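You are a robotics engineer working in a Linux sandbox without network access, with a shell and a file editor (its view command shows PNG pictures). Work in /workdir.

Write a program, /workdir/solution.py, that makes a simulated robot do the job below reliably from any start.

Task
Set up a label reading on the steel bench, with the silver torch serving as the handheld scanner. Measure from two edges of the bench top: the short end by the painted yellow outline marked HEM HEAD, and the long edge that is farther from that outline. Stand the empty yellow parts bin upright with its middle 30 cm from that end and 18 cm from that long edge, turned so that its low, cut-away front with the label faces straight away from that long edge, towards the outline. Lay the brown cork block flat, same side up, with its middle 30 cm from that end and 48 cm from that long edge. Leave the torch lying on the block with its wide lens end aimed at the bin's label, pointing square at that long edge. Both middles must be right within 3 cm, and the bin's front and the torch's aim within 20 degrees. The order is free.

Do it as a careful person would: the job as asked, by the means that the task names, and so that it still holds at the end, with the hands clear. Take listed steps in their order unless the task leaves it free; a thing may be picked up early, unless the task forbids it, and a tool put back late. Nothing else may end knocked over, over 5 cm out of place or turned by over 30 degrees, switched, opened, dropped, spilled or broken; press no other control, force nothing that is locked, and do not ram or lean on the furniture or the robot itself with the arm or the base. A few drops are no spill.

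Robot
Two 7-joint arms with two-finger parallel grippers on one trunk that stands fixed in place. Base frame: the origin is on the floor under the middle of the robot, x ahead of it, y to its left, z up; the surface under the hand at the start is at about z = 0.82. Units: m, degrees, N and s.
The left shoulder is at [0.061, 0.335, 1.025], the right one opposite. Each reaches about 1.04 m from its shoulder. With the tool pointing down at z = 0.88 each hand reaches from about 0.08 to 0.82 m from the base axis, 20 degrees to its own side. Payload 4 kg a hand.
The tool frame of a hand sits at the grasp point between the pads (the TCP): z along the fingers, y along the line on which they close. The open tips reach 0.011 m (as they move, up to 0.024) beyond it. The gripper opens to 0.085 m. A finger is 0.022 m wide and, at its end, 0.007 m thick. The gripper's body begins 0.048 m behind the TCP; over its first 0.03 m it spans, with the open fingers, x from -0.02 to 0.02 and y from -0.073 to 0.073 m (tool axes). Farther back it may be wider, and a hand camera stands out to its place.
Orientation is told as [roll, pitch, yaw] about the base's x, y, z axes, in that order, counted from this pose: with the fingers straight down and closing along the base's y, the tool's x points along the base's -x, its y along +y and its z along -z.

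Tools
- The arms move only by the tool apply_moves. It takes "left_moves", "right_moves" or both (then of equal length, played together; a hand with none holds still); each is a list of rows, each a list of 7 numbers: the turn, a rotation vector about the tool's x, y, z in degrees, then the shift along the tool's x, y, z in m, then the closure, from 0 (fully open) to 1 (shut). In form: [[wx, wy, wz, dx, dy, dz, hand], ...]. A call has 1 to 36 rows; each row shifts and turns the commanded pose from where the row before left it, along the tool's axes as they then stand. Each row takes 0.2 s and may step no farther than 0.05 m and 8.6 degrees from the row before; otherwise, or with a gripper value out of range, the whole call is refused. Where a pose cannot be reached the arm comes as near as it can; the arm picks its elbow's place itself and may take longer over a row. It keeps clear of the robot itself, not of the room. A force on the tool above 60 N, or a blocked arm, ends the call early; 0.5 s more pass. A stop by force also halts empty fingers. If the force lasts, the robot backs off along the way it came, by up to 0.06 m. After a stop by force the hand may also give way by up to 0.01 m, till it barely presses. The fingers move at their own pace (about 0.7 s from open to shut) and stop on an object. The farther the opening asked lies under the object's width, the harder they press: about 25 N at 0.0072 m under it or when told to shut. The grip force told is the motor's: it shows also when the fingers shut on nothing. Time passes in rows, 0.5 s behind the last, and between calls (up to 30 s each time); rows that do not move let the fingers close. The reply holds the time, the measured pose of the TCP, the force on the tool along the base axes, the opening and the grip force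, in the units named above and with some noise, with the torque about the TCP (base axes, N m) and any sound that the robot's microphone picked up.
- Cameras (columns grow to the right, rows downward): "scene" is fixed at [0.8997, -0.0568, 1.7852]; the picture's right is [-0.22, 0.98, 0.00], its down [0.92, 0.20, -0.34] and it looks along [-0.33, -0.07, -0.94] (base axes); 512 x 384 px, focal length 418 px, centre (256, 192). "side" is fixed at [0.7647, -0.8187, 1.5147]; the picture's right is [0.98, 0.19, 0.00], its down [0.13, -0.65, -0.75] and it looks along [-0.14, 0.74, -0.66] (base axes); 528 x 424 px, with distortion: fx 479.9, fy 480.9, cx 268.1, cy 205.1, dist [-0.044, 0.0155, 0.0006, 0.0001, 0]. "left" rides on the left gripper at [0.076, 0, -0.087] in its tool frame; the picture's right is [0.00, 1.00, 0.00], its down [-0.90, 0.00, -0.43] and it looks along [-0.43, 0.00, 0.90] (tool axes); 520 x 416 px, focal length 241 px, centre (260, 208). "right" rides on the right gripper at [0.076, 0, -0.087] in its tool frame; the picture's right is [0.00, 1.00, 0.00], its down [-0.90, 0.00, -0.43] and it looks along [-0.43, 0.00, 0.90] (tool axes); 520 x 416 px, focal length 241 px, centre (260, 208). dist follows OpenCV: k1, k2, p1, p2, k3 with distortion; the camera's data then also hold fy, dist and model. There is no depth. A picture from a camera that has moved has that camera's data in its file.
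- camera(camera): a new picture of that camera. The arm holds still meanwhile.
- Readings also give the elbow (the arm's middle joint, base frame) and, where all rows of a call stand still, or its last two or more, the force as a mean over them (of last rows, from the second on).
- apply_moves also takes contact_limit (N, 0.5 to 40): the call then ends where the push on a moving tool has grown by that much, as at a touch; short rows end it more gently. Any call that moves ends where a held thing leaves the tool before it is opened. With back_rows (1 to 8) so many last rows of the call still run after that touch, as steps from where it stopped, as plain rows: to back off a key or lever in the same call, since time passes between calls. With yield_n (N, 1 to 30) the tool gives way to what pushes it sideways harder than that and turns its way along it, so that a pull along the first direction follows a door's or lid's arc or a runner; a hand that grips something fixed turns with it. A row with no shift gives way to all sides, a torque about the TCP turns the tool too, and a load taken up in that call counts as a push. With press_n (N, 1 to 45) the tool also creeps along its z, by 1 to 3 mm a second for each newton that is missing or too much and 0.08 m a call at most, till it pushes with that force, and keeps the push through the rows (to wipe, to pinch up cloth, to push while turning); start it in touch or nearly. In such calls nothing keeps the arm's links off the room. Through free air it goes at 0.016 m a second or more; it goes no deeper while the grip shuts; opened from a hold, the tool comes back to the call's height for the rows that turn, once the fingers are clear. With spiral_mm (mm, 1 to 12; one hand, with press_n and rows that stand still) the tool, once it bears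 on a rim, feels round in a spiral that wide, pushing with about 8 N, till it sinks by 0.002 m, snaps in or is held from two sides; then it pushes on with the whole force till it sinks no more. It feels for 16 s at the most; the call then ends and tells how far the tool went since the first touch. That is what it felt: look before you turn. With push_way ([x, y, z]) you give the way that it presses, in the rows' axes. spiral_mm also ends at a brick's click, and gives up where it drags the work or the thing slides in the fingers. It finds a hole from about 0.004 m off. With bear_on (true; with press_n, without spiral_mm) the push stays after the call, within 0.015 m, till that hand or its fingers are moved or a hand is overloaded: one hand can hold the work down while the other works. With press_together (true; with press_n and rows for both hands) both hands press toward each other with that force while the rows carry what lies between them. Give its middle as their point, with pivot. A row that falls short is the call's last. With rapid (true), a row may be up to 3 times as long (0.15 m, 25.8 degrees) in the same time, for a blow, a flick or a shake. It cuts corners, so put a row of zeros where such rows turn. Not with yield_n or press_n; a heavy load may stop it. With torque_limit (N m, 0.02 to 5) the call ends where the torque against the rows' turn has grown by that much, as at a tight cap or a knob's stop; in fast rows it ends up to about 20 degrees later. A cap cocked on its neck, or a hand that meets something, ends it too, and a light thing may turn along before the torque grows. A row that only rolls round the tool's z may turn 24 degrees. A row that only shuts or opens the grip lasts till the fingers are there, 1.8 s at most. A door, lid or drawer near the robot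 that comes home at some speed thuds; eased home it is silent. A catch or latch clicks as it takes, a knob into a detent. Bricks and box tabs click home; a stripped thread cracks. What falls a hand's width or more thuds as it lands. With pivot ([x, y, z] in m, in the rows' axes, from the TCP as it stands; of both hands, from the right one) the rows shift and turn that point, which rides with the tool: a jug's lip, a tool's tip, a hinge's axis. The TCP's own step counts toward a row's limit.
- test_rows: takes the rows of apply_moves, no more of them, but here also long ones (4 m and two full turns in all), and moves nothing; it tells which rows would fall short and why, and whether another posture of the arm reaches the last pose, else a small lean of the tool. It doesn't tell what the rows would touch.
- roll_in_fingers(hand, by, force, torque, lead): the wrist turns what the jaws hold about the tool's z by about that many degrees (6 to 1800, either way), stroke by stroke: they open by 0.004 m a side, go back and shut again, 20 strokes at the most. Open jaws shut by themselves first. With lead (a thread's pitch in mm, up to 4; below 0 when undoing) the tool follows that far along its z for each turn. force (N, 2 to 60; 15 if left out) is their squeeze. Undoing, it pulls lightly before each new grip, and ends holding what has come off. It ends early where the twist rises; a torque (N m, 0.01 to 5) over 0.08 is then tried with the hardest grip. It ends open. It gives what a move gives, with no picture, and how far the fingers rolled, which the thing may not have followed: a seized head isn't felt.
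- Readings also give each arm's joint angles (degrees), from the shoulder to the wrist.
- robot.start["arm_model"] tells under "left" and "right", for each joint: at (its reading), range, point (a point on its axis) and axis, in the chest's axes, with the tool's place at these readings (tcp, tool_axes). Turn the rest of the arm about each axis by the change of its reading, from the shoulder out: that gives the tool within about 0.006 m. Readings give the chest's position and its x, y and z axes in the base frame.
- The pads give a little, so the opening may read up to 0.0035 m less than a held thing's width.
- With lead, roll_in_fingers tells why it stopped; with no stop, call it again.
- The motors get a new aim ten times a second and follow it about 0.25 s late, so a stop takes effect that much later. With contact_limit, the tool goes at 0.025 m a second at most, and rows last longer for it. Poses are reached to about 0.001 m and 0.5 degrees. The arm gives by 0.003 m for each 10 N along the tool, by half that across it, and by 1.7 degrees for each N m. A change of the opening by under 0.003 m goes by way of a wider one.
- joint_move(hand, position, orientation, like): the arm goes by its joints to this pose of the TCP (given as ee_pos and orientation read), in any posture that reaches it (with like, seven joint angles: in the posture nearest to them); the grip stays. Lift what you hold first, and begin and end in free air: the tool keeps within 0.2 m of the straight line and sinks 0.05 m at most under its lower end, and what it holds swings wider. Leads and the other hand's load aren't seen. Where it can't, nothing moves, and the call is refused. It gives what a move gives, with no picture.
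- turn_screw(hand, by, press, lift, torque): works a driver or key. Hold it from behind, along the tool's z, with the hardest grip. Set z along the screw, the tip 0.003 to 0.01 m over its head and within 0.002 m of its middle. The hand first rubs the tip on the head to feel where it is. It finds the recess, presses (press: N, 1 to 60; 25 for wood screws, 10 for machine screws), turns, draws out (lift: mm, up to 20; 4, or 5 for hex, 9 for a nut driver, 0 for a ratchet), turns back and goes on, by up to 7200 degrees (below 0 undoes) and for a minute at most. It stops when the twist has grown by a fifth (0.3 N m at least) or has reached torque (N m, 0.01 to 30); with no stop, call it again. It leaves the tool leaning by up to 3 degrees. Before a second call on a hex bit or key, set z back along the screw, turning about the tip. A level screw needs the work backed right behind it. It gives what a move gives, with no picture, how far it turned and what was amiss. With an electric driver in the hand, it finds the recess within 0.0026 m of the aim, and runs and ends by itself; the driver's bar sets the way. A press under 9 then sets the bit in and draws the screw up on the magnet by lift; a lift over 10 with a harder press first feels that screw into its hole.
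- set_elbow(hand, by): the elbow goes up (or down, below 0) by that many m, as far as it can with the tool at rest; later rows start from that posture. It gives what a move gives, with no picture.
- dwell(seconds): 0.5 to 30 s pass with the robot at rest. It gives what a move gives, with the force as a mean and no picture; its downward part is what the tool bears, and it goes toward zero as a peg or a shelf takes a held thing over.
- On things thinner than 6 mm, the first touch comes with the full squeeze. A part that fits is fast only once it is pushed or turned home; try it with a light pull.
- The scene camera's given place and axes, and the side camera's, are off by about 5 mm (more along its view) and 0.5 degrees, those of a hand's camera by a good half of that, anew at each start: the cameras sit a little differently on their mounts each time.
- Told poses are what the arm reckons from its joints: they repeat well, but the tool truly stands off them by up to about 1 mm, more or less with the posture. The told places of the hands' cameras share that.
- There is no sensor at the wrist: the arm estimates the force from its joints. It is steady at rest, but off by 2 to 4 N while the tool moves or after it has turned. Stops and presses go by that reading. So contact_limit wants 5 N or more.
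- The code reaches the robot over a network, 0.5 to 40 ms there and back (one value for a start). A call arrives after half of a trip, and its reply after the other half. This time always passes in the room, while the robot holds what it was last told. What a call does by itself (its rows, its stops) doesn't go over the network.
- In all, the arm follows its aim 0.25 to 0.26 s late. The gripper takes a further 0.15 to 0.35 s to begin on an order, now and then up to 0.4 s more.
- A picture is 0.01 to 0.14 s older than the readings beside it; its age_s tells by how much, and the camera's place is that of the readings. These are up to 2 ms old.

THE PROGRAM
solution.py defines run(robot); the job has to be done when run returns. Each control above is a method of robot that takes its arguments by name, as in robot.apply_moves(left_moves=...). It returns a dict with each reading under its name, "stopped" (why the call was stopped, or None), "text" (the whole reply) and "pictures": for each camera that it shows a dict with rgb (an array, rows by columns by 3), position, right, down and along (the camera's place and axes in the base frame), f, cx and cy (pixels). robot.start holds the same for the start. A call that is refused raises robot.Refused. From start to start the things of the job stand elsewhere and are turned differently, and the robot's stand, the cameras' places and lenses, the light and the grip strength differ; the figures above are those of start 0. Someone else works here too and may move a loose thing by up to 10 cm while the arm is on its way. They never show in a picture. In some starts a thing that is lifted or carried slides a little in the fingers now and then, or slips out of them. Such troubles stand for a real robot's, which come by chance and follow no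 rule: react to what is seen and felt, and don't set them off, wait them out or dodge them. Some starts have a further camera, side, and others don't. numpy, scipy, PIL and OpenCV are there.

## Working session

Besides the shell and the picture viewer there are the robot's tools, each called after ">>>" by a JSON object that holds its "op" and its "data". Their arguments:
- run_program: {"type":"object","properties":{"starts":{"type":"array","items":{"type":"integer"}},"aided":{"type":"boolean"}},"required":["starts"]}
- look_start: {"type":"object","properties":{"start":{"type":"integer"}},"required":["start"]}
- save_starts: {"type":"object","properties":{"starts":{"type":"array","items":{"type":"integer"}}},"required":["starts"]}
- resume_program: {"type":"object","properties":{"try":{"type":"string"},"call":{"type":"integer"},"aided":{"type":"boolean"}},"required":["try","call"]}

Start 0 reads:
t: 0.0
left_ee_pos: [0.4438, 0.1183, 1.0725]
left_orientation: [0.0, -0.1, 0.0]
left_wrist_force: [0.0, 0.0, 0.0]
left_torque: [0.0, 0.0, 0.0]
left_finger_gap: 0.0853
left_grasp_force: 0.0
left_joint angles: [8.5, 20.2, -29.7, 79.7, 10.0, 82.7, 142.1]
left_elbow: [0.2019, 0.3149, 1.4208]
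right_ee_pos: [0.4324, -0.3295, 1.0511]
right_orientation: [-0.2, 0.0, 0.0]
right_wrist_force: [0.0, 0.0, 0.0]
right_torque: [0.0, 0.0, 0.0]
right_finger_gap: 0.0853
right_grasp_force: 0.1
right_joint angles: [121.3, -38.0, 82.2, 96.9, 37.7, 89.5, 138.4]
right_elbow: [0.2009, -0.5409, 1.36]
chest position: [0.0, -0.0001, 1.0247]
chest axes: [[1.0, -0.0002, 0.0], [0.0002, 1.0, 0.0], [0.0, 0.0, 1.0]]
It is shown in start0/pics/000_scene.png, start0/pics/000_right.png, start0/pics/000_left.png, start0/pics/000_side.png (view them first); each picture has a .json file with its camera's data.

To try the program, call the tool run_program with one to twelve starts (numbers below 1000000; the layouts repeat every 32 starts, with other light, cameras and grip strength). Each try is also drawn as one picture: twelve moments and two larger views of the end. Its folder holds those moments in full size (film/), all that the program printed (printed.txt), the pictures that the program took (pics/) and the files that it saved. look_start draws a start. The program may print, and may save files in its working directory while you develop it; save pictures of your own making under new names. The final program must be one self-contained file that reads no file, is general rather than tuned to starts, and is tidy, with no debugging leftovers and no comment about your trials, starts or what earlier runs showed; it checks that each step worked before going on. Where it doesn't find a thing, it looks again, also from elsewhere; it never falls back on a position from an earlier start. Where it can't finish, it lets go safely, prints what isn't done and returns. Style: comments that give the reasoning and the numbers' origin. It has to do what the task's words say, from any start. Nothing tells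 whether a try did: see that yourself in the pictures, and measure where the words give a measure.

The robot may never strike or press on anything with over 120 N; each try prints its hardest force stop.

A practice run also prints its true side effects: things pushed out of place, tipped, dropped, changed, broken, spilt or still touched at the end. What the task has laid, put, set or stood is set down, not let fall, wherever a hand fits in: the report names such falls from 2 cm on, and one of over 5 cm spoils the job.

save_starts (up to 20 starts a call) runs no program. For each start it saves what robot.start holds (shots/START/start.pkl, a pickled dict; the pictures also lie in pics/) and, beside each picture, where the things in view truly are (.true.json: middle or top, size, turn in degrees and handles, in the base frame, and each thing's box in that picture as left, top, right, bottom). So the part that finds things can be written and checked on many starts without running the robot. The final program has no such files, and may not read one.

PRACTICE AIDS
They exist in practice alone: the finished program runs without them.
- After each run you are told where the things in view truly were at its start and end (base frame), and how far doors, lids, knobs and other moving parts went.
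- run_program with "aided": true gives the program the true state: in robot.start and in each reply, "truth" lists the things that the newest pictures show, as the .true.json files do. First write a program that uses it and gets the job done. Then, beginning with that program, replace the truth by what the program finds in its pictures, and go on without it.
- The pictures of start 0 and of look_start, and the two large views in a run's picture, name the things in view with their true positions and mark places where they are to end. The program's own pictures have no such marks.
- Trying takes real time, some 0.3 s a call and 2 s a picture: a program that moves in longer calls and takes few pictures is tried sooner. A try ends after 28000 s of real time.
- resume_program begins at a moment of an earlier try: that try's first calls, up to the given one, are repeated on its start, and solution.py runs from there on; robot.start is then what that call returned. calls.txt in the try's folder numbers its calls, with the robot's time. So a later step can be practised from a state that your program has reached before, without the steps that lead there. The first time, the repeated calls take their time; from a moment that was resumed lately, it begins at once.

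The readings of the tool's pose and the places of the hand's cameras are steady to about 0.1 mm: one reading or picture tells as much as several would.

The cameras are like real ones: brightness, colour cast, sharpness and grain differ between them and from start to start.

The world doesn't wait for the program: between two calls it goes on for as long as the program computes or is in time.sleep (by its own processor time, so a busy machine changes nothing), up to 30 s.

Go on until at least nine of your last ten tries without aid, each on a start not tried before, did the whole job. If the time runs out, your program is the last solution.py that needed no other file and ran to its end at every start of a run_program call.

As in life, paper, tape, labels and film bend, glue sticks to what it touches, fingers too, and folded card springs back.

```bash
cd /workdir && ls -laR . | head -50 && cat start0/pics/*.json; nproc; python3 -c "import cv2, scipy, numpy; print(cv2.__version__, scipy.__version__, numpy.__version__)"; python3 --version
```

```text
.:
total 16
drwxr-xr-x  4 agent agent 4096 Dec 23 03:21 .
drwxr-xr-x 22 root  root  4096 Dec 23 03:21 ..
drwxr-xr-x  2 agent agent 4096 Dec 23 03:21 pics
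drwxr-xr-x  3 agent agent 4096 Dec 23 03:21 start0

./pics:
total 8
drwxr-xr-x 2 agent agent 4096 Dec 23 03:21 .
drwxr-xr-x 4 agent agent 4096 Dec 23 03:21 ..

./start0:
total 12
drwxr-xr-x 3 agent agent 4096 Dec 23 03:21 .
drwxr-xr-x 4 agent agent 4096 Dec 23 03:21 ..
drwxr-xr-x 2 agent agent 4096 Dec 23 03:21 pics

./start0/pics:
total 1176
drwxr-xr-x 2 agent agent   4096 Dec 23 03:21 .
drwxr-xr-x 3 agent agent   4096 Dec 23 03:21 ..
-rw-r--r-- 1 agent agent    195 Jan  1  1970 000_left.json
-rw-r--r-- 1 agent agent 281808 Jan  1  1970 000_left.png
-rw-r--r-- 1 agent agent    193 Jan  1  1970 000_right.json
-rw-r--r-- 1 agent agent 290507 Jan  1  1970 000_right.png
-rw-r--r-- 1 agent agent    198 Jan  1  1970 000_scene.json
-rw-r--r-- 1 agent agent 311096 Jan  1  1970 000_scene.png
-rw-r--r-- 1 agent agent    274 Jan  1  1970 000_side.json
-rw-r--r-- 1 agent agent 291266 Jan  1  1970 000_side.png
{"position": [0.3676, 0.1182, 1.1585], "right": [0.0018, 1.0, 0.0015], "down": [0.9021, -0.0022, 0.4314], "along": [0.4314, 0.0005, -0.9021], "f": 241.2, "cx": 260.0, "cy": 208.0, "age_s": 0.099}{"position": [0.3563, -0.3302, 1.1385], "right": [0.0008, 1.0, -0.0025], "down": [0.9029, 0.0003, 0.43], "along": [0.43, -0.0027, -0.9029], "f": 241.2, "cx": 260.0, "cy": 208.0, "age_s": 0.102}{"position": [0.8997, -0.0568, 1.7852], "right": [-0.2174, 0.9761, 0.0], "down": [0.917, 0.2043, -0.3427], "along": [-0.3345, -0.0745, -0.9395], "f": 417.6, "cx": 256.0, "cy": 192.0, "age_s": 0.111}{"position": [0.7647, -0.8187, 1.5147], "right": [0.9816, 0.1907, 0.0], "down": [0.1259, -0.6482, -0.751], "along": [-0.1432, 0.7372, -0.6603], "f": 479.9, "cx": 268.1, "cy": 205.1, "fy": 480.9, "dist": [-0.044, 0.0155, 0.0006, 0.0001, 0], "model": "radial", "age_s": 0.112}2
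4.12.0 1.16.1 2.3.5
Python 3.13.15
```

View /workdir/start0/pics/000_scene.png

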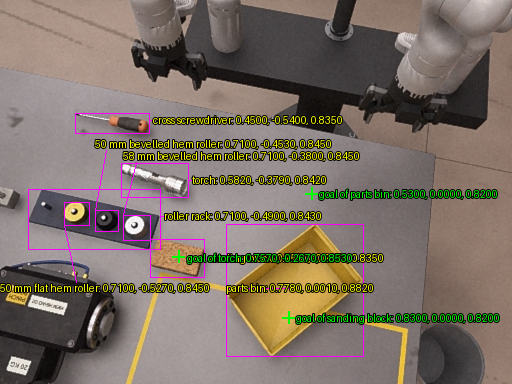

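View /workdir/start0/pics/000_right.png

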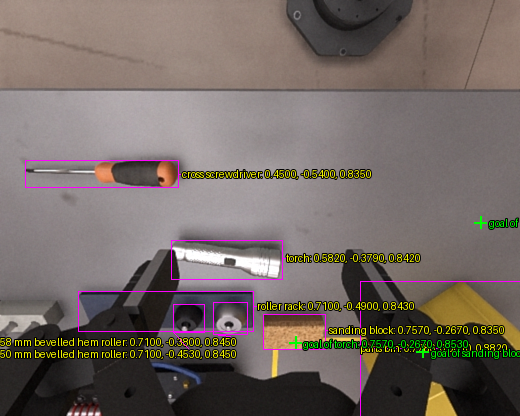

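View /workdir/start0/pics/000_left.png

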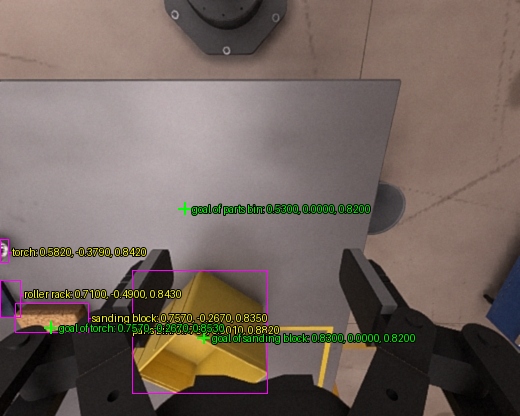

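View /workdir/start0/pics/000_side.png

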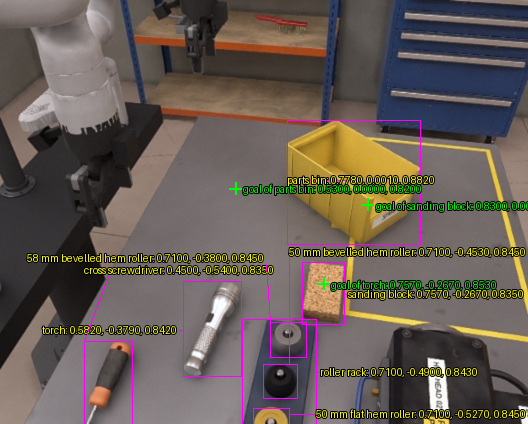

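>>> {"op": "save_starts", "data": {"starts": [0,1,2,3,4,5,6,7,8,9,10,11,12,13,14,15,16,17,18,19]}}

```text
shots/0: start.pkl, pics/000_scene.true.json, pics/000_right.true.json, pics/000_left.true.json, pics/000_side.true.json
shots/1: start.pkl, pics/000_scene.true.json, pics/000_right.true.json, pics/000_left.true.json, pics/000_side.true.json
shots/2: start.pkl, pics/000_scene.true.json, pics/000_right.true.json, pics/000_left.true.json, pics/000_side.true.json
shots/3: start.pkl, pics/000_scene.true.json, pics/000_right.true.json, pics/000_left.true.json, pics/000_side.true.json
shots/4: start.pkl, pics/000_scene.true.json, pics/000_right.true.json, pics/000_left.true.json, pics/000_side.true.json
shots/5: start.pkl, pics/000_scene.true.json, pics/000_right.true.json, pics/000_left.true.json, pics/000_side.true.json
shots/6: start.pkl, pics/000_scene.true.json, pics/000_right.true.json, pics/000_left.true.json, pics/000_side.true.json
shots/7: start.pkl, pics/000_scene.true.json, pics/000_right.true.json, pics/000_left.true.json, pics/000_side.true.json
shots/8: start.pkl, pics/000_scene.true.json, pics/000_right.true.json, pics/000_left.true.json, pics/000_side.true.json
shots/9: start.pkl, pics/000_scene.true.json, pics/000_right.true.json, pics/000_left.true.json, pics/000_side.true.json
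shots/10: start.pkl, pics/000_scene.true.json, pics/000_right.true.json, pics/000_left.true.json, pics/000_side.true.json
shots/11: start.pkl, pics/000_scene.true.json, pics/000_right.true.json, pics/000_left.true.json, pics/000_side.true.json
shots/12: start.pkl, pics/000_scene.true.json, pics/000_right.true.json, pics/000_left.true.json, pics/000_side.true.json
shots/13: start.pkl, pics/000_scene.true.json, pics/000_right.true.json, pics/000_left.true.json, pics/000_side.true.json
shots/14: start.pkl, pics/000_scene.true.json, pics/000_right.true.json, pics/000_left.true.json, pics/000_side.true.json
shots/15: start.pkl, pics/000_scene.true.json, pics/000_right.true.json, pics/000_left.true.json, pics/000_side.true.json
shots/16: start.pkl, pics/000_scene.true.json, pics/000_right.true.json, pics/000_left.true.json, pics/000_side.true.json
shots/17: start.pkl, pics/000_scene.true.json, pics/000_right.true.json, pics/000_left.true.json, pics/000_side.true.json
shots/18: start.pkl, pics/000_scene.true.json, pics/000_right.true.json, pics/000_left.true.json, pics/000_side.true.json
shots/19: start.pkl, pics/000_scene.true.json, pics/000_right.true.json, pics/000_left.true.json, pics/000_side.true.json
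```

>>> {"op": "save_starts", "data": {"starts": [20,21,22,23,24,25,26,27,28,29,30,31]}}

```text
shots/20: start.pkl, pics/000_scene.true.json, pics/000_right.true.json, pics/000_left.true.json, pics/000_side.true.json
shots/21: start.pkl, pics/000_scene.true.json, pics/000_right.true.json, pics/000_left.true.json, pics/000_side.true.json
shots/22: start.pkl, pics/000_scene.true.json, pics/000_right.true.json, pics/000_left.true.json, pics/000_side.true.json
shots/23: start.pkl, pics/000_scene.true.json, pics/000_right.true.json, pics/000_left.true.json, pics/000_side.true.json
shots/24: start.pkl, pics/000_scene.true.json, pics/000_right.true.json, pics/000_left.true.json, pics/000_side.true.json
shots/25: start.pkl, pics/000_scene.true.json, pics/000_right.true.json, pics/000_left.true.json, pics/000_side.true.json
shots/26: start.pkl, pics/000_scene.true.json, pics/000_right.true.json, pics/000_left.true.json, pics/000_side.true.json
shots/27: start.pkl, pics/000_scene.true.json, pics/000_right.true.json, pics/000_left.true.json, pics/000_side.true.json
shots/28: start.pkl, pics/000_scene.true.json, pics/000_right.true.json, pics/000_left.true.json, pics/000_side.true.json
shots/29: start.pkl, pics/000_scene.true.json, pics/000_right.true.json, pics/000_left.true.json, pics/000_side.true.json
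shots/30: start.pkl, pics/000_scene.true.json, pics/000_right.true.json, pics/000_left.true.json, pics/000_side.true.json
shots/31: start.pkl, pics/000_scene.true.json, pics/000_right.true.json, pics/000_left.true.json, pics/000_side.true.json
```

```bash
cd /workdir && ls shots/0 shots/0/pics; cat shots/0/pics/000_scene.true.json; echo; python3 -c "
import pickle
s=pickle.load(open('shots/0/start.pkl','rb'))
for k,v in s.items():
    if k=='pictures':
        for c,p in v.items():
            print(c,{kk:(vv if kk!='rgb' else (vv.shape,vv.dtype)) for kk,vv in p.items()})
    else: print(k,':',v)
"
```

```text
shots/0:
pics
start.pkl

shots/0/pics:
000_left.json
000_left.png
000_left.true.json
000_right.json
000_right.png
000_right.true.json
000_scene.json
000_scene.png
000_scene.true.json
000_side.json
000_side.png
000_side.true.json
{"time_s": 0.0, "things": [{"name": "parts bin", "centre": [0.778, 0.001, 0.882], "size": [0.15, 0.235, 0.125], "yaw": 50.0, "tilt": 0, "foot_top_z": [0.82, 0.945], "handles": [[0.866, -0.073, 0.885]], "box": [226, 224, 363, 356]}, {"name": "sanding block", "centre": [0.757, -0.267, 0.835], "size": [0.11, 0.062, 0.03], "yaw": -90.0, "tilt": 0, "foot_top_z": [0.82, 0.85], "box": [150, 239, 204, 277]}, {"name": "torch", "centre": [0.582, -0.379, 0.842], "size": [0.167, 0.044, 0.044], "yaw": 82.0, "tilt": 0, "foot_top_z": [0.82, 0.864], "handles": [[0.579, -0.402, 0.838]], "box": [121, 163, 188, 197]}, {"name": "cross screwdriver", "centre": [0.45, -0.54, 0.835], "size": [0.204, 0.034, 0.031], "yaw": -90.0, "tilt": 0, "foot_top_z": [0.82, 0.851], "handles": [[0.45, -0.484, 0.835]], "box": [75, 113, 149, 133]}, {"name": "58 mm bevelled hem roller", "centre": [0.71, -0.38, 0.845], "size": [0.058, 0.055, 0.026], "yaw": -90.0, "tilt": 0, "foot_top_z":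 [0.832, 0.858], "box": [123, 215, 150, 240]}, {"name": "50 mm bevelled hem roller", "centre": [0.71, -0.453, 0.845], "size": [0.05, 0.048, 0.026], "yaw": -90.0, "tilt": 0, "foot_top_z": [0.832, 0.858], "box": [95, 210, 118, 231]}, {"name": "roller rack", "centre": [0.71, -0.49, 0.843], "size": [0.3, 0.084, 0.046], "yaw": -90.0, "tilt": 0, "foot_top_z": [0.82, 0.866], "box": [28, 189, 160, 249]}, {"name": "50 mm flat hem roller", "centre": [0.71, -0.527, 0.845], "size": [0.05, 0.048, 0.026], "yaw": -90.0, "tilt": 0, "foot_top_z": [0.832, 0.858], "box": [64, 202, 89, 225]}]}
stopped : None
text : t: 0.0
left_ee_pos: [0.4438, 0.1183, 1.0725]
left_orientation: [0.0, -0.1, 0.0]
left_wrist_force: [0.0, 0.0, 0.0]
left_torque: [0.0, 0.0, 0.0]
left_finger_gap: 0.0853
left_grasp_force: 0.0
left_joint angles: [8.5, 20.2, -29.7, 79.7, 10.0, 82.7, 142.1]
left_elbow: [0.2019, 0.3149, 1.4208]
right_ee_pos: [0.4324, -0.3295, 1.0511]
right_orientation: [-0.2, 0.0, 0.0]
right_wrist_force: [0.0, 0.0, 0.0]
right_torque: [0.0, 0.0, 0.0]
right_finger_gap: 0.0853
right_grasp_force: 0.1
right_joint angles: [121.3, -38.0, 82.2, 96.9, 37.7, 89.5, 138.4]
right_elbow: [0.2009, -0.5409, 1.36]
chest position: [0.0, -0.0001, 1.0247]
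chest axes: [[1.0, -0.0002, 0.0], [0.0002, 1.0, 0.0], [0.0, 0.0, 1.0]]
t : 0.0
left_ee_pos : [0.4438, 0.1183, 1.0725]
left_orientation : [0.0, -0.1, 0.0]
left_wrist_force : [0.0, 0.0, 0.0]
left_torque : [0.0, 0.0, 0.0]
left_finger_gap : 0.0853
left_grasp_force : 0.0
left_joint angles : [8.5, 20.2, -29.7, 79.7, 10.0, 82.7, 142.1]
left_elbow : [0.2019, 0.3149, 1.4208]
right_ee_pos : [0.4324, -0.3295, 1.0511]
right_orientation : [-0.2, 0.0, 0.0]
right_wrist_force : [0.0, 0.0, 0.0]
right_torque : [0.0, 0.0, 0.0]
right_finger_gap : 0.0853
right_grasp_force : 0.1
right_joint angles : [121.3, -38.0, 82.2, 96.9, 37.7, 89.5, 138.4]
right_elbow : [0.2009, -0.5409, 1.36]
chest position : [0.0, -0.0001, 1.0247]
chest axes : [[1.0, -0.0002, 0.0], [0.0002, 1.0, 0.0], [0.0, 0.0, 1.0]]
scene {'position': array([ 0.8997, -0.0568,  1.7852]), 'right': array([-0.2174,  0.9761,  0.    ]), 'down': array([ 0.917 ,  0.2043, -0.3427]), 'along': array([-0.3345, -0.0745, -0.9395]), 'f': 417.6, 'cx': 256.0, 'cy': 192.0, 'age_s': 0.111, 'rgb': ((384, 512, 3), dtype('uint8'))}
right {'position': array([ 0.3563, -0.3302,  1.1385]), 'right': array([ 8.0e-04,  1.0e+00, -2.5e-03]), 'down': array([9.029e-01, 3.000e-04, 4.300e-01]), 'along': array([ 0.43  , -0.0027, -0.9029]), 'f': 241.2, 'cx': 260.0, 'cy': 208.0, 'age_s': 0.102, 'rgb': ((416, 520, 3), dtype('uint8'))}
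left {'position': array([0.3676, 0.1182, 1.1585]), 'right': array([0.0018, 1.    , 0.0015]), 'down': array([ 0.9021, -0.0022,  0.4314]), 'along': array([ 4.314e-01,  5.000e-04, -9.021e-01]), 'f': 241.2, 'cx': 260.0, 'cy': 208.0, 'age_s': 0.099, 'rgb': ((416, 520, 3), dtype('uint8'))}
side {'position': array([ 0.7647, -0.8187,  1.5147]), 'right': array([0.9816, 0.1907, 0.    ]), 'down': array([ 0.1259, -0.6482, -0.751 ]), 'along': array([-0.1432,  0.7372, -0.6603]), 'f': 479.9, 'cx': 268.1, 'cy': 205.1, 'fy': 480.9, 'dist': array([-0.044 ,  0.0155,  0.0006,  0.0001,  0.    ]), 'model': 'radial', 'age_s': 0.112, 'rgb': ((424, 528, 3), dtype('uint8'))}
arm_model : {'left': {'at': [8.49, 20.18, -29.7, 79.72, 9.99, 82.66, 142.09], 'range': [[-175.0, 175.0], [-126.0, 126.0], [-175.0, 175.0], [2.0, 145.0], [-175.0, 175.0], [-117.0, 117.0], [-175.0, 175.0]], 'point': [[0.06, 0.33, -0.1284], [0.0608, 0.3353, 0.0], [0.1335, 0.3309, 0.1975], [0.2015, 0.3152, 0.396], [0.3609, 0.1831, 0.3706], [0.4436, 0.1183, 0.3571], [0.4437, 0.1183, 0.1896]], 'axis': [[0.0, 0.0, -1.0], [0.1476, 0.9891, 0.0], [0.3412, -0.0509, 0.9386], [0.5881, 0.7905, -0.1709], [0.7824, -0.6096, -0.1274], [0.6147, 0.7887, 0.0012], [0.0011, 0.0007, -1.0]], 'slides': [False, False, False, False, False, False, False], 'tcp': [0.4439, 0.1184, 0.0476], 'tool_axes': [[-1.0, 0.0004, -0.0011], [0.0004, 1.0, 0.0007], [0.0011, 0.0007, -1.0]]}, 'right': {'at': [121.29, -37.99, 82.18, 96.86, 37.7, 89.52, 138.36], 'range': [[-175.0, 175.0], [-126.0, 126.0], [-175.0, 175.0], [2.0, 145.0], [-175.0, 175.0], [-117.0, 117.0], [-175.0, 175.0]], 'point': [[0.06, -0.33, -0.1284], [0.0646, -0.3272, 0.0], [0.1373, -0.4346, 0.1658], [0.2012, -0.5414, 0.3355], [0.3536, -0.3991, 0.3371], [0.4326, -0.3286, 0.3359], [0.4324, -0.329, 0.1684]],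 'axis': [[0.0, 0.0, 1.0], [-0.8545, -0.5194, 0.0], [-0.3197, 0.526, -0.7881], [-0.5217, 0.5965, 0.6099], [-0.7471, -0.6647, 0.0111], [-0.6647, 0.7471, -0.002], [0.0007, 0.0033, 1.0]], 'slides': [False, False, False, False, False, False, False], 'tcp': [0.4323, -0.3294, 0.0264], 'tool_axes': [[-1.0, -0.0004, 0.0007], [-0.0004, 1.0, -0.0033], [-0.0007, -0.0033, -1.0]]}}
```

```bash
cd /workdir && mkdir -p dev && cat > dev/common.py <<'E'
import pickle, json, glob, numpy as np, cv2
def load(n):
    return pickle.load(open(f'/workdir/shots/{n}/start.pkl','rb'))
def truth(n):
    T={}
    for f in sorted(glob.glob(f'/workdir/shots/{n}/pics/*.true.json')):
        for t in json.load(open(f))['things']: T[t['name']]=t
    return T
def save(name,im):
    cv2.imwrite(name,cv2.cvtColor(np.ascontiguousarray(im),cv2.COLOR_RGB2BGR) if im.ndim==3 else im)
def tile(ims,cols):
    h=max(i.shape[0] for i in ims); w=max(i.shape[1] for i in ims)
    rows=(len(ims)+cols-1)//cols
    o=np.zeros((rows*h,cols*w,3),np.uint8)
    for k,i in enumerate(ims):
        if i.ndim==2: i=np.dstack([i]*3)
        o[k//cols*h:k//cols*h+i.shape[0],k%cols*w:k%cols*w+i.shape[1]]=i
    return o
E
cd dev; python3 -c "
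from common import *
for n in range(32):
    s=load(n);T=truth(n)
    print(n,list(s['pictures']),s['left_ee_pos'],s['right_ee_pos'],s['chest position'], s['pictures']['scene']['position'],s['pictures']['scene']['f'])
    for k in T: print('     ',k,T[k]['centre'],T[k]['size'],T[k]['yaw'],T[k]['tilt'],T[k].get('handles')) if 'roller' not in k or 'rack' in k else None
for g in range(0,32,8):
    ims=[]
    for n in range(g,g+8):
        im=load(n)['pictures']['scene']['rgb'].copy(); cv2.putText(im,str(n),(5,25),0,0.9,(255,0,0),2); ims.append(im)
    save(f'scene{g}.png',tile(ims,3))
"
```

```text
0 ['scene', 'right', 'left', 'side'] [0.4438, 0.1183, 1.0725] [0.4324, -0.3295, 1.0511] [0.0, -0.0001, 1.0247] [ 0.8997 -0.0568  1.7852] 417.6
      parts bin [0.778, 0.001, 0.882] [0.15, 0.235, 0.125] 50.0 0 [[0.866, -0.073, 0.885]]
      sanding block [0.757, -0.267, 0.835] [0.11, 0.062, 0.03] -90.0 0 None
      torch [0.582, -0.379, 0.842] [0.167, 0.044, 0.044] 82.0 0 [[0.579, -0.402, 0.838]]
      cross screwdriver [0.45, -0.54, 0.835] [0.204, 0.034, 0.031] -90.0 0 [[0.45, -0.484, 0.835]]
      roller rack [0.71, -0.49, 0.843] [0.3, 0.084, 0.046] -90.0 0 None
1 ['scene', 'right', 'left', 'side'] [0.3405, 0.5372, 1.1022] [0.4575, -0.2941, 1.0927] [-0.0002, -0.0001, 1.0248] [0.6977 0.0515 1.9232] 444.9
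      parts bin [0.679, 0.147, 0.882] [0.15, 0.235, 0.125] 50.0 0 [[0.767, 0.073, 0.885]]
      sanding block [0.689, -0.123, 0.835] [0.11, 0.062, 0.03] -90.0 0 None
      torch [0.488, -0.284, 0.842] [0.167, 0.044, 0.044] 135.0 0 [[0.505, -0.3, 0.838]]
      cross screwdriver [0.484, -0.5, 0.835] [0.204, 0.034, 0.031] -90.0 0 [[0.484, -0.444, 0.835]]
      roller rack [0.66, -0.54, 0.843] [0.3, 0.084, 0.046] -90.0 0 None
2 ['scene', 'right', 'left', 'side'] [0.3248, 0.5567, 1.0991] [0.4163, -0.1947, 1.1177] [0.0001, -0.0002, 1.025] [0.6269 0.3223 1.905 ] 426.0
      parts bin [0.729, 0.196, 0.882] [0.15, 0.235, 0.125] 50.0 0 [[0.817, 0.122, 0.885]]
      sanding block [0.743, -0.097, 0.835] [0.11, 0.062, 0.03] -90.0 0 None
      torch [0.595, -0.21, 0.842] [0.167, 0.044, 0.044] -29.0 0 [[0.574, -0.2, 0.838]]
      cross screwdriver [0.502, -0.45, 0.835] [0.204, 0.034, 0.031] -90.0 0 [[0.502, -0.394, 0.835]]
3 ['scene', 'right', 'left', 'side'] [0.4328, 0.1546, 1.0726] [0.4847, -0.2461, 1.0696] [-0.0, 0.0002, 1.0248] [ 0.6455 -0.1299  1.7519] 420.5
      parts bin [0.68, 0.101, 0.882] [0.15, 0.235, 0.125] 50.0 0 [[0.768, 0.027, 0.885]]
      sanding block [0.708, -0.111, 0.835] [0.11, 0.062, 0.03] -90.0 0 None
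      torch [0.569, -0.233, 0.842] [0.167, 0.044, 0.044] 113.0 0 [[0.579, -0.254, 0.838]]
      cross screwdriver [0.4, -0.383, 0.835] [0.204, 0.034, 0.031] -90.0 0 [[0.4, -0.327, 0.835]]
      roller rack [0.66, -0.49, 0.843] [0.3, 0.084, 0.046] -90.0 0 None
4 ['scene', 'right', 'left', 'side'] [0.4419, 0.1263, 1.0807] [0.3908, -0.2438, 1.1484] [-0.0, -0.0002, 1.0246] [ 0.7482 -0.0574  1.748 ] 412.4
      parts bin [0.626, 0.049, 0.882] [0.15, 0.235, 0.125] 50.0 0 [[0.714, -0.025, 0.885]]
      sanding block [0.73, -0.228, 0.835] [0.11, 0.062, 0.03] -90.0 0 None
      torch [0.502, -0.353, 0.842] [0.167, 0.044, 0.044] 167.0 0 [[0.525, -0.357, 0.838]]
      cross screwdriver [0.4, -0.51, 0.835] [0.204, 0.034, 0.031] -90.0 0 [[0.4, -0.454, 0.835]]
5 ['scene', 'right', 'left', 'side'] [0.451, 0.6001, 1.091] [0.3991, -0.2278, 1.1409] [0.0002, -0.0001, 1.0246] [0.7047 0.2922 1.9275] 527.5
      parts bin [0.715, 0.095, 0.882] [0.15, 0.235, 0.125] 50.0 0 [[0.803, 0.021, 0.885]]
      sanding block [0.716, -0.237, 0.835] [0.11, 0.062, 0.03] -90.0 0 None
      torch [0.564, -0.238, 0.842] [0.167, 0.044, 0.044] 12.0 0 [[0.541, -0.244, 0.838]]
      cross screwdriver [0.45, -0.418, 0.835] [0.204, 0.034, 0.031] -90.0 0 [[0.45, -0.362, 0.835]]
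6 ['scene', 'right', 'left', 'side'] [0.4644, 0.5786, 1.1002] [0.4605, -0.2887, 1.0917] [-0.0001, 0.0, 1.0248] [0.5476 0.1688 1.9856] 522.2
      parts bin [0.789, 0.083, 0.882] [0.15, 0.235, 0.125] 50.0 0 [[0.877, 0.009, 0.885]]
      sanding block [0.818, -0.302, 0.835] [0.11, 0.062, 0.03] -90.0 0 None
      torch [0.668, -0.314, 0.842] [0.167, 0.044, 0.044] 20.0 0 [[0.646, -0.323, 0.838]]
      cross screwdriver [0.518, -0.5, 0.835] [0.204, 0.034, 0.031] -90.0 0 [[0.518, -0.444, 0.835]]
      roller rack [0.71, -0.54, 0.843] [0.3, 0.084, 0.046] -90.0 0 None
7 ['scene', 'right', 'left', 'side'] [0.4597, 0.5862, 1.0211] [0.3929, -0.2389, 1.1434] [0.0, 0.0, 1.0246] [ 7.8100e-01 -1.6000e-03  1.9101e+00] 382.4
      parts bin [0.71, 0.11, 0.882] [0.15, 0.235, 0.125] 50.0 0 [[0.798, 0.036, 0.885]]
      sanding block [0.752, -0.242, 0.835] [0.11, 0.062, 0.03] -90.0 0 None
      torch [0.553, -0.282, 0.842] [0.167, 0.044, 0.044] -115.0 0 [[0.562, -0.261, 0.838]]
      cross screwdriver [0.507, -0.5, 0.835] [0.204, 0.034, 0.031] -90.0 0 [[0.507, -0.444, 0.835]]
8 ['scene', 'right', 'left', 'side'] [0.4393, 0.138, 1.0532] [0.3939, -0.238, 1.1177] [-0.0002, -0.0001, 1.0247] [ 0.7425 -0.2313  1.7328] 432.5
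      parts bin [0.651, 0.015, 0.882] [0.15, 0.235, 0.125] 50.0 0 [[0.739, -0.059, 0.885]]
      sanding block [0.562, -0.188, 0.835] [0.11, 0.062, 0.03] -90.0 0 None
      torch [0.455, -0.265, 0.842] [0.167, 0.044, 0.044] 87.0 0 [[0.455, -0.288, 0.838]]
      cross screwdriver [0.4, -0.489, 0.835] [0.204, 0.034, 0.031] -90.0 0 [[0.4, -0.433, 0.835]]
9 ['scene', 'right', 'left', 'side'] [0.4348, 0.1499, 1.1317] [0.3609, -0.1042, 1.1471] [-0.0001, -0.0, 1.0247] [ 0.7226 -0.0353  1.7054] 403.9
      parts bin [0.641, 0.178, 0.882] [0.15, 0.235, 0.125] 50.0 0 [[0.729, 0.104, 0.885]]
      sanding block [0.632, -0.06, 0.835] [0.11, 0.062, 0.03] -90.0 0 None
      torch [0.451, -0.084, 0.842] [0.167, 0.044, 0.044] 135.0 0 [[0.468, -0.1, 0.838]]
10 ['scene', 'right', 'left', 'side'] [0.4391, 0.1376, 1.0624] [0.482, -0.25, 1.0659] [-0.0001, -0.0, 1.0247] [ 0.7337 -0.1134  1.7875] 407.4
      parts bin [0.738, 0.11, 0.882] [0.15, 0.235, 0.125] 50.0 0 [[0.826, 0.036, 0.885]]
      sanding block [0.776, -0.135, 0.835] [0.11, 0.062, 0.03] -90.0 0 None
      torch [0.603, -0.321, 0.842] [0.167, 0.044, 0.044] -71.0 0 [[0.595, -0.299, 0.838]]
      cross screwdriver [0.525, -0.5, 0.835] [0.204, 0.034, 0.031] -90.0 0 [[0.525, -0.444, 0.835]]
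      roller rack [0.71, -0.54, 0.843] [0.3, 0.084, 0.046] -90.0 0 None
11 ['scene', 'right', 'left', 'side'] [0.421, 0.1855, 1.1171] [0.4215, -0.1834, 1.1069] [-0.0001, -0.0001, 1.0249] [ 0.6624 -0.2164  1.7624] 440.7
      parts bin [0.634, 0.202, 0.882] [0.15, 0.235, 0.125] 50.0 0 [[0.722, 0.128, 0.885]]
      sanding block [0.734, -0.119, 0.835] [0.11, 0.062, 0.03] -90.0 0 None
      torch [0.521, -0.237, 0.842] [0.167, 0.044, 0.044] 86.0 0 [[0.52, -0.26, 0.838]]
      cross screwdriver [0.417, -0.45, 0.835] [0.204, 0.034, 0.031] -90.0 0 [[0.417, -0.394, 0.835]]
12 ['scene', 'right', 'left', 'side'] [0.4544, 0.0701, 1.1068] [0.4196, -0.3472, 1.0966] [0.0001, -0.0001, 1.0248] [ 0.5372 -0.3117  1.7516] 507.7
      parts bin [0.666, -0.01, 0.882] [0.15, 0.235, 0.125] 50.0 0 [[0.754, -0.084, 0.885]]
      sanding block [0.723, -0.283, 0.835] [0.11, 0.062, 0.03] -90.0 0 None
      torch [0.534, -0.265, 0.842] [0.167, 0.044, 0.044] 43.0 0 [[0.517, -0.282, 0.838]]
      cross screwdriver [0.45, -0.53, 0.835] [0.204, 0.034, 0.031] -90.0 0 [[0.45, -0.474, 0.835]]
      roller rack [0.71, -0.54, 0.843] [0.3, 0.084, 0.046] -90.0 0 None
13 ['scene', 'right', 'left', 'side'] [0.4635, 0.5817, 1.0213] [0.4345, -0.3269, 1.1264] [0.0002, 0.0001, 1.0248] [0.9146 0.1767 1.9467] 390.1
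      parts bin [0.734, 0.081, 0.882] [0.15, 0.235, 0.125] 50.0 0 [[0.822, 0.007, 0.885]]
      sanding block [0.814, -0.308, 0.835] [0.11, 0.062, 0.03] -90.0 0 None
      torch [0.535, -0.226, 0.842] [0.167, 0.044, 0.044] 76.0 0 [[0.53, -0.249, 0.838]]
      cross screwdriver [0.45, -0.569, 0.835] [0.204, 0.034, 0.031] -90.0 0 [[0.45, -0.513, 0.835]]
14 ['scene', 'right', 'left', 'side'] [0.5065, 0.1974, 1.0497] [0.4667, -0.2785, 1.057] [-0.0, 0.0002, 1.0249] [ 0.7902 -0.1321  1.7264] 397.6
      parts bin [0.652, 0.113, 0.882] [0.15, 0.235, 0.125] 50.0 0 [[0.74, 0.039, 0.885]]
      sanding block [0.695, -0.2, 0.835] [0.11, 0.062, 0.03] -90.0 0 None
      torch [0.461, -0.256, 0.842] [0.167, 0.044, 0.044] -145.0 0 [[0.48, -0.242, 0.838]]
      cross screwdriver [0.4, -0.451, 0.835] [0.204, 0.034, 0.031] -90.0 0 [[0.4, -0.395, 0.835]]
      roller rack [0.66, -0.44, 0.843] [0.3, 0.084, 0.046] -90.0 0 None
15 ['scene', 'right', 'left', 'side'] [0.4487, 0.1018, 1.1253] [0.3662, -0.2774, 1.1475] [0.0001, -0.0001, 1.0247] [ 0.7281 -0.2941  1.7619] 425.8
      parts bin [0.669, 0.074, 0.882] [0.15, 0.235, 0.125] 50.0 0 [[0.757, 0.0, 0.885]]
      sanding block [0.62, -0.247, 0.835] [0.11, 0.062, 0.03] -90.0 0 None
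      torch [0.497, -0.365, 0.842] [0.167, 0.044, 0.044] 115.0 0 [[0.508, -0.386, 0.838]]
      cross screwdriver [0.45, -0.588, 0.835] [0.204, 0.034, 0.031] -90.0 0 [[0.45, -0.532, 0.835]]
16 ['scene', 'right', 'left', 'side'] [0.3362, 0.5422, 1.0562] [0.4179, -0.1918, 1.1445] [-0.0, -0.0001, 1.0249] [0.7464 0.3283 1.9024] 391.9
      parts bin [0.714, 0.162, 0.882] [0.15, 0.235, 0.125] 50.0 0 [[0.802, 0.088, 0.885]]
      sanding block [0.816, -0.202, 0.835] [0.11, 0.062, 0.03] -90.0 0 None
      torch [0.581, -0.205, 0.842] [0.167, 0.044, 0.044] -117.0 0 [[0.591, -0.184, 0.838]]
      cross screwdriver [0.499, -0.45, 0.835] [0.204, 0.034, 0.031] -90.0 0 [[0.499, -0.394, 0.835]]
17 ['scene', 'right', 'left', 'side'] [0.3341, 0.5447, 1.054] [0.3841, -0.253, 1.1386] [0.0001, -0.0, 1.0247] [0.6384 0.1493 1.8957] 370.4
      parts bin [0.657, 0.153, 0.882] [0.15, 0.235, 0.125] 50.0 0 [[0.745, 0.079, 0.885]]
      sanding block [0.606, -0.16, 0.835] [0.11, 0.062, 0.03] -90.0 0 None
      torch [0.5, -0.21, 0.842] [0.167, 0.044, 0.044] 72.0 0 [[0.494, -0.233, 0.838]]
      cross screwdriver [0.4, -0.389, 0.835] [0.204, 0.034, 0.031] -90.0 0 [[0.4, -0.333, 0.835]]
18 ['scene', 'right', 'left', 'side'] [0.4448, 0.1153, 1.0827] [0.4633, -0.2841, 1.0918] [0.0001, -0.0, 1.0248] [ 0.6603 -0.0854  1.7535] 378.4
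      parts bin [0.615, 0.048, 0.882] [0.15, 0.235, 0.125] 50.0 0 [[0.703, -0.026, 0.885]]
      sanding block [0.627, -0.257, 0.835] [0.11, 0.062, 0.03] -90.0 0 None
      torch [0.503, -0.197, 0.842] [0.167, 0.044, 0.044] 53.0 0 [[0.489, -0.216, 0.838]]
      cross screwdriver [0.4, -0.413, 0.835] [0.204, 0.034, 0.031] -90.0 0 [[0.4, -0.357, 0.835]]
      roller rack [0.66, -0.49, 0.843] [0.3, 0.084, 0.046] -90.0 0 None
19 ['scene', 'right', 'left', 'side'] [0.4056, 0.2163, 1.1099] [0.4078, -0.2128, 1.1322] [-0.0001, -0.0, 1.0247] [0.5216 0.1245 1.7835] 404.2
      parts bin [0.613, 0.203, 0.882] [0.15, 0.235, 0.125] 50.0 0 [[0.701, 0.129, 0.885]]
      sanding block [0.68, -0.037, 0.835] [0.11, 0.062, 0.03] -90.0 0 None
      torch [0.515, -0.205, 0.842] [0.167, 0.044, 0.044] -71.0 0 [[0.507, -0.183, 0.838]]
      cross screwdriver [0.4, -0.446, 0.835] [0.204, 0.034, 0.031] -90.0 0 [[0.4, -0.39, 0.835]]
20 ['scene', 'right', 'left', 'side'] [0.4466, 0.606, 1.0438] [0.474, -0.2656, 1.0771] [0.0, 0.0001, 1.0248] [0.4298 0.0578 1.9238] 474.6
      parts bin [0.67, 0.103, 0.882] [0.15, 0.235, 0.125] 50.0 0 [[0.758, 0.029, 0.885]]
      sanding block [0.609, -0.242, 0.835] [0.11, 0.062, 0.03] -90.0 0 None
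      torch [0.519, -0.253, 0.842] [0.167, 0.044, 0.044] 79.0 0 [[0.515, -0.276, 0.838]]
      cross screwdriver [0.45, -0.452, 0.835] [0.204, 0.034, 0.031] -90.0 0 [[0.45, -0.396, 0.835]]
      roller rack [0.71, -0.44, 0.843] [0.3, 0.084, 0.046] -90.0 0 None
21 ['scene', 'right', 'left', 'side'] [0.4092, 0.2096, 1.1453] [0.4024, -0.223, 1.1265] [-0.0001, 0.0001, 1.0247] [0.7544 0.0315 1.684 ] 389.0
      parts bin [0.563, 0.136, 0.882] [0.15, 0.235, 0.125] 50.0 0 [[0.651, 0.062, 0.885]]
      sanding block [0.567, -0.097, 0.835] [0.11, 0.062, 0.03] -90.0 0 None
      torch [0.398, -0.087, 0.842] [0.167, 0.044, 0.044] -156.0 0 [[0.419, -0.077, 0.838]]
      cross screwdriver [0.35, -0.46, 0.835] [0.204, 0.034, 0.031] -90.0 0 [[0.35, -0.404, 0.835]]
      roller rack [0.61, -0.44, 0.843] [0.3, 0.084, 0.046] -90.0 0 None
22 ['scene', 'right', 'left', 'side'] [0.4338, 0.1527, 1.125] [0.3974, -0.232, 1.107] [0.0002, -0.0001, 1.0247] [ 0.7119 -0.0647  1.7783] 393.9
      parts bin [0.671, 0.065, 0.882] [0.15, 0.235, 0.125] 50.0 0 [[0.759, -0.009, 0.885]]
      sanding block [0.782, -0.152, 0.835] [0.11, 0.062, 0.03] -90.0 0 None
      torch [0.53, -0.237, 0.842] [0.167, 0.044, 0.044] 108.0 0 [[0.538, -0.259, 0.838]]
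      cross screwdriver [0.483, -0.45, 0.835] [0.204, 0.034, 0.031] -90.0 0 [[0.483, -0.394, 0.835]]
23 ['scene', 'right', 'left', 'side'] [0.4358, 0.147, 1.1407] [0.4918, -0.232, 1.0468] [-0.0001, -0.0, 1.0248] [0.6264 0.0238 1.8215] 412.0
      parts bin [0.621, 0.185, 0.882] [0.15, 0.235, 0.125] 50.0 0 [[0.709, 0.111, 0.885]]
      sanding block [0.683, -0.205, 0.835] [0.11, 0.062, 0.03] -90.0 0 None
      torch [0.456, -0.149, 0.842] [0.167, 0.044, 0.044] 132.0 0 [[0.472, -0.166, 0.838]]
      cross screwdriver [0.492, -0.45, 0.835] [0.204, 0.034, 0.031] -90.0 0 [[0.492, -0.394, 0.835]]
      roller rack [0.66, -0.49, 0.843] [0.3, 0.084, 0.046] -90.0 0 None
24 ['scene', 'right', 'left', 'side'] [0.4492, 0.0969, 1.0713] [0.3998, -0.2282, 1.0997] [-0.0001, -0.0, 1.0248] [0.4105 0.0044 1.8041] 388.0
      parts bin [0.563, 0.122, 0.882] [0.15, 0.235, 0.125] 50.0 0 [[0.651, 0.048, 0.885]]
      sanding block [0.648, -0.238, 0.835] [0.11, 0.062, 0.03] -90.0 0 None
      torch [0.375, -0.278, 0.842] [0.167, 0.044, 0.044] -140.0 0 [[0.392, -0.263, 0.838]]
      cross screwdriver [0.35, -0.527, 0.835] [0.204, 0.034, 0.031] -90.0 0 [[0.35, -0.471, 0.835]]
      roller rack [0.61, -0.49, 0.843] [0.3, 0.084, 0.046] -90.0 0 None
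25 ['scene', 'right', 'left', 'side'] [0.4404, 0.1325, 1.0612] [0.4545, -0.2994, 1.1081] [-0.0, -0.0, 1.0248] [ 0.7939 -0.0513  1.7044] 396.5
      parts bin [0.639, 0.124, 0.882] [0.15, 0.235, 0.125] 50.0 0 [[0.727, 0.05, 0.885]]
      sanding block [0.608, -0.145, 0.835] [0.11, 0.062, 0.03] -90.0 0 None
      torch [0.445, -0.263, 0.842] [0.167, 0.044, 0.044] 12.0 0 [[0.422, -0.269, 0.838]]
      cross screwdriver [0.4, -0.513, 0.835] [0.204, 0.034, 0.031] -90.0 0 [[0.4, -0.457, 0.835]]
      roller rack [0.66, -0.49, 0.843] [0.3, 0.084, 0.046] -90.0 0 None
26 ['scene', 'right', 'left', 'side'] [0.4474, 0.6021, 1.0623] [0.4678, -0.2764, 1.0585] [-0.0002, -0.0, 1.0248] [0.1733 0.1792 1.905 ] 527.5
      parts bin [0.694, 0.129, 0.882] [0.15, 0.235, 0.125] 50.0 0 [[0.782, 0.055, 0.885]]
      sanding block [0.776, -0.251, 0.835] [0.11, 0.062, 0.03] -90.0 0 None
      torch [0.544, -0.136, 0.842] [0.167, 0.044, 0.044] -149.0 0 [[0.564, -0.124, 0.838]]
      cross screwdriver [0.495, -0.5, 0.835] [0.204, 0.034, 0.031] -90.0 0 [[0.495, -0.444, 0.835]]
      roller rack [0.71, -0.54, 0.843] [0.3, 0.084, 0.046] -90.0 0 None
27 ['scene', 'right', 'left', 'side'] [0.43, 0.1627, 1.0725] [0.4872, -0.2412, 1.0448] [-0.0, -0.0001, 1.0248] [ 0.4062 -0.0503  1.7605] 361.2
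      parts bin [0.708, 0.097, 0.882] [0.15, 0.235, 0.125] 50.0 0 [[0.796, 0.023, 0.885]]
      sanding block [0.654, -0.172, 0.835] [0.11, 0.062, 0.03] -90.0 0 None
      torch [0.533, -0.125, 0.842] [0.167, 0.044, 0.044] -136.0 0 [[0.549, -0.108, 0.838]]
      cross screwdriver [0.4, -0.377, 0.835] [0.204, 0.034, 0.031] -90.0 0 [[0.4, -0.321, 0.835]]
      roller rack [0.66, -0.49, 0.843] [0.3, 0.084, 0.046] -90.0 0 None
28 ['scene', 'right', 'left', 'side'] [0.4578, 0.5887, 1.0676] [0.3846, -0.2519, 1.113] [0.0, -0.0001, 1.0249] [ 0.7319 -0.0654  1.9352] 506.2
      parts bin [0.684, 0.045, 0.882] [0.15, 0.235, 0.125] 50.0 0 [[0.772, -0.029, 0.885]]
      sanding block [0.715, -0.176, 0.835] [0.11, 0.062, 0.03] -90.0 0 None
      torch [0.586, -0.323, 0.842] [0.167, 0.044, 0.044] -96.0 0 [[0.587, -0.3, 0.838]]
      cross screwdriver [0.45, -0.588, 0.835] [0.204, 0.034, 0.031] -90.0 0 [[0.45, -0.532, 0.835]]
29 ['scene', 'right', 'left', 'side'] [0.4381, 0.1402, 1.1235] [0.3897, -0.2443, 1.1336] [-0.0, 0.0001, 1.0248] [ 0.6898 -0.0795  1.8638] 368.4
      parts bin [0.741, 0.083, 0.882] [0.15, 0.235, 0.125] 50.0 0 [[0.829, 0.009, 0.885]]
      sanding block [0.864, -0.242, 0.835] [0.11, 0.062, 0.03] -90.0 0 None
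      torch [0.613, -0.151, 0.842] [0.167, 0.044, 0.044] -3.0 0 [[0.59, -0.151, 0.838]]
      cross screwdriver [0.45, -0.52, 0.835] [0.204, 0.034, 0.031] -90.0 0 [[0.45, -0.464, 0.835]]
30 ['scene', 'right', 'left', 'side'] [0.4548, 0.0711, 1.1221] [0.4355, -0.3256, 1.081] [0.0001, -0.0001, 1.0249] [ 0.7371 -0.1202  1.7362] 384.1
      parts bin [0.659, 0.044, 0.882] [0.15, 0.235, 0.125] 50.0 0 [[0.747, -0.03, 0.885]]
      sanding block [0.68, -0.189, 0.835] [0.11, 0.062, 0.03] -90.0 0 None
      torch [0.489, -0.244, 0.842] [0.167, 0.044, 0.044] 80.0 0 [[0.486, -0.267, 0.838]]
      cross screwdriver [0.4, -0.495, 0.835] [0.204, 0.034, 0.031] -90.0 0 [[0.4, -0.439, 0.835]]
      roller rack [0.66, -0.49, 0.843] [0.3, 0.084, 0.046] -90.0 0 None
31 ['scene', 'right', 'left', 'side'] [0.5002, 0.2121, 1.0559] [0.4682, -0.2764, 1.0447] [0.0, 0.0002, 1.0249] [ 0.7867 -0.0266  1.7391] 383.2
      parts bin [0.656, 0.21, 0.882] [0.15, 0.235, 0.125] 50.0 0 [[0.744, 0.136, 0.885]]
      sanding block [0.599, -0.201, 0.835] [0.11, 0.062, 0.03] -90.0 0 None
      torch [0.459, -0.199, 0.842] [0.167, 0.044, 0.044] -15.0 0 [[0.436, -0.194, 0.838]]
      cross screwdriver [0.434, -0.4, 0.835] [0.204, 0.034, 0.031] -90.0 0 [[0.434, -0.344, 0.835]]
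      roller rack [0.61, -0.44, 0.843] [0.3, 0.084, 0.046] -90.0 0 None
      locating pin [0.61, -0.659, 0.868] [0.012, 0.012, 0.08] -90.0 0 None
```

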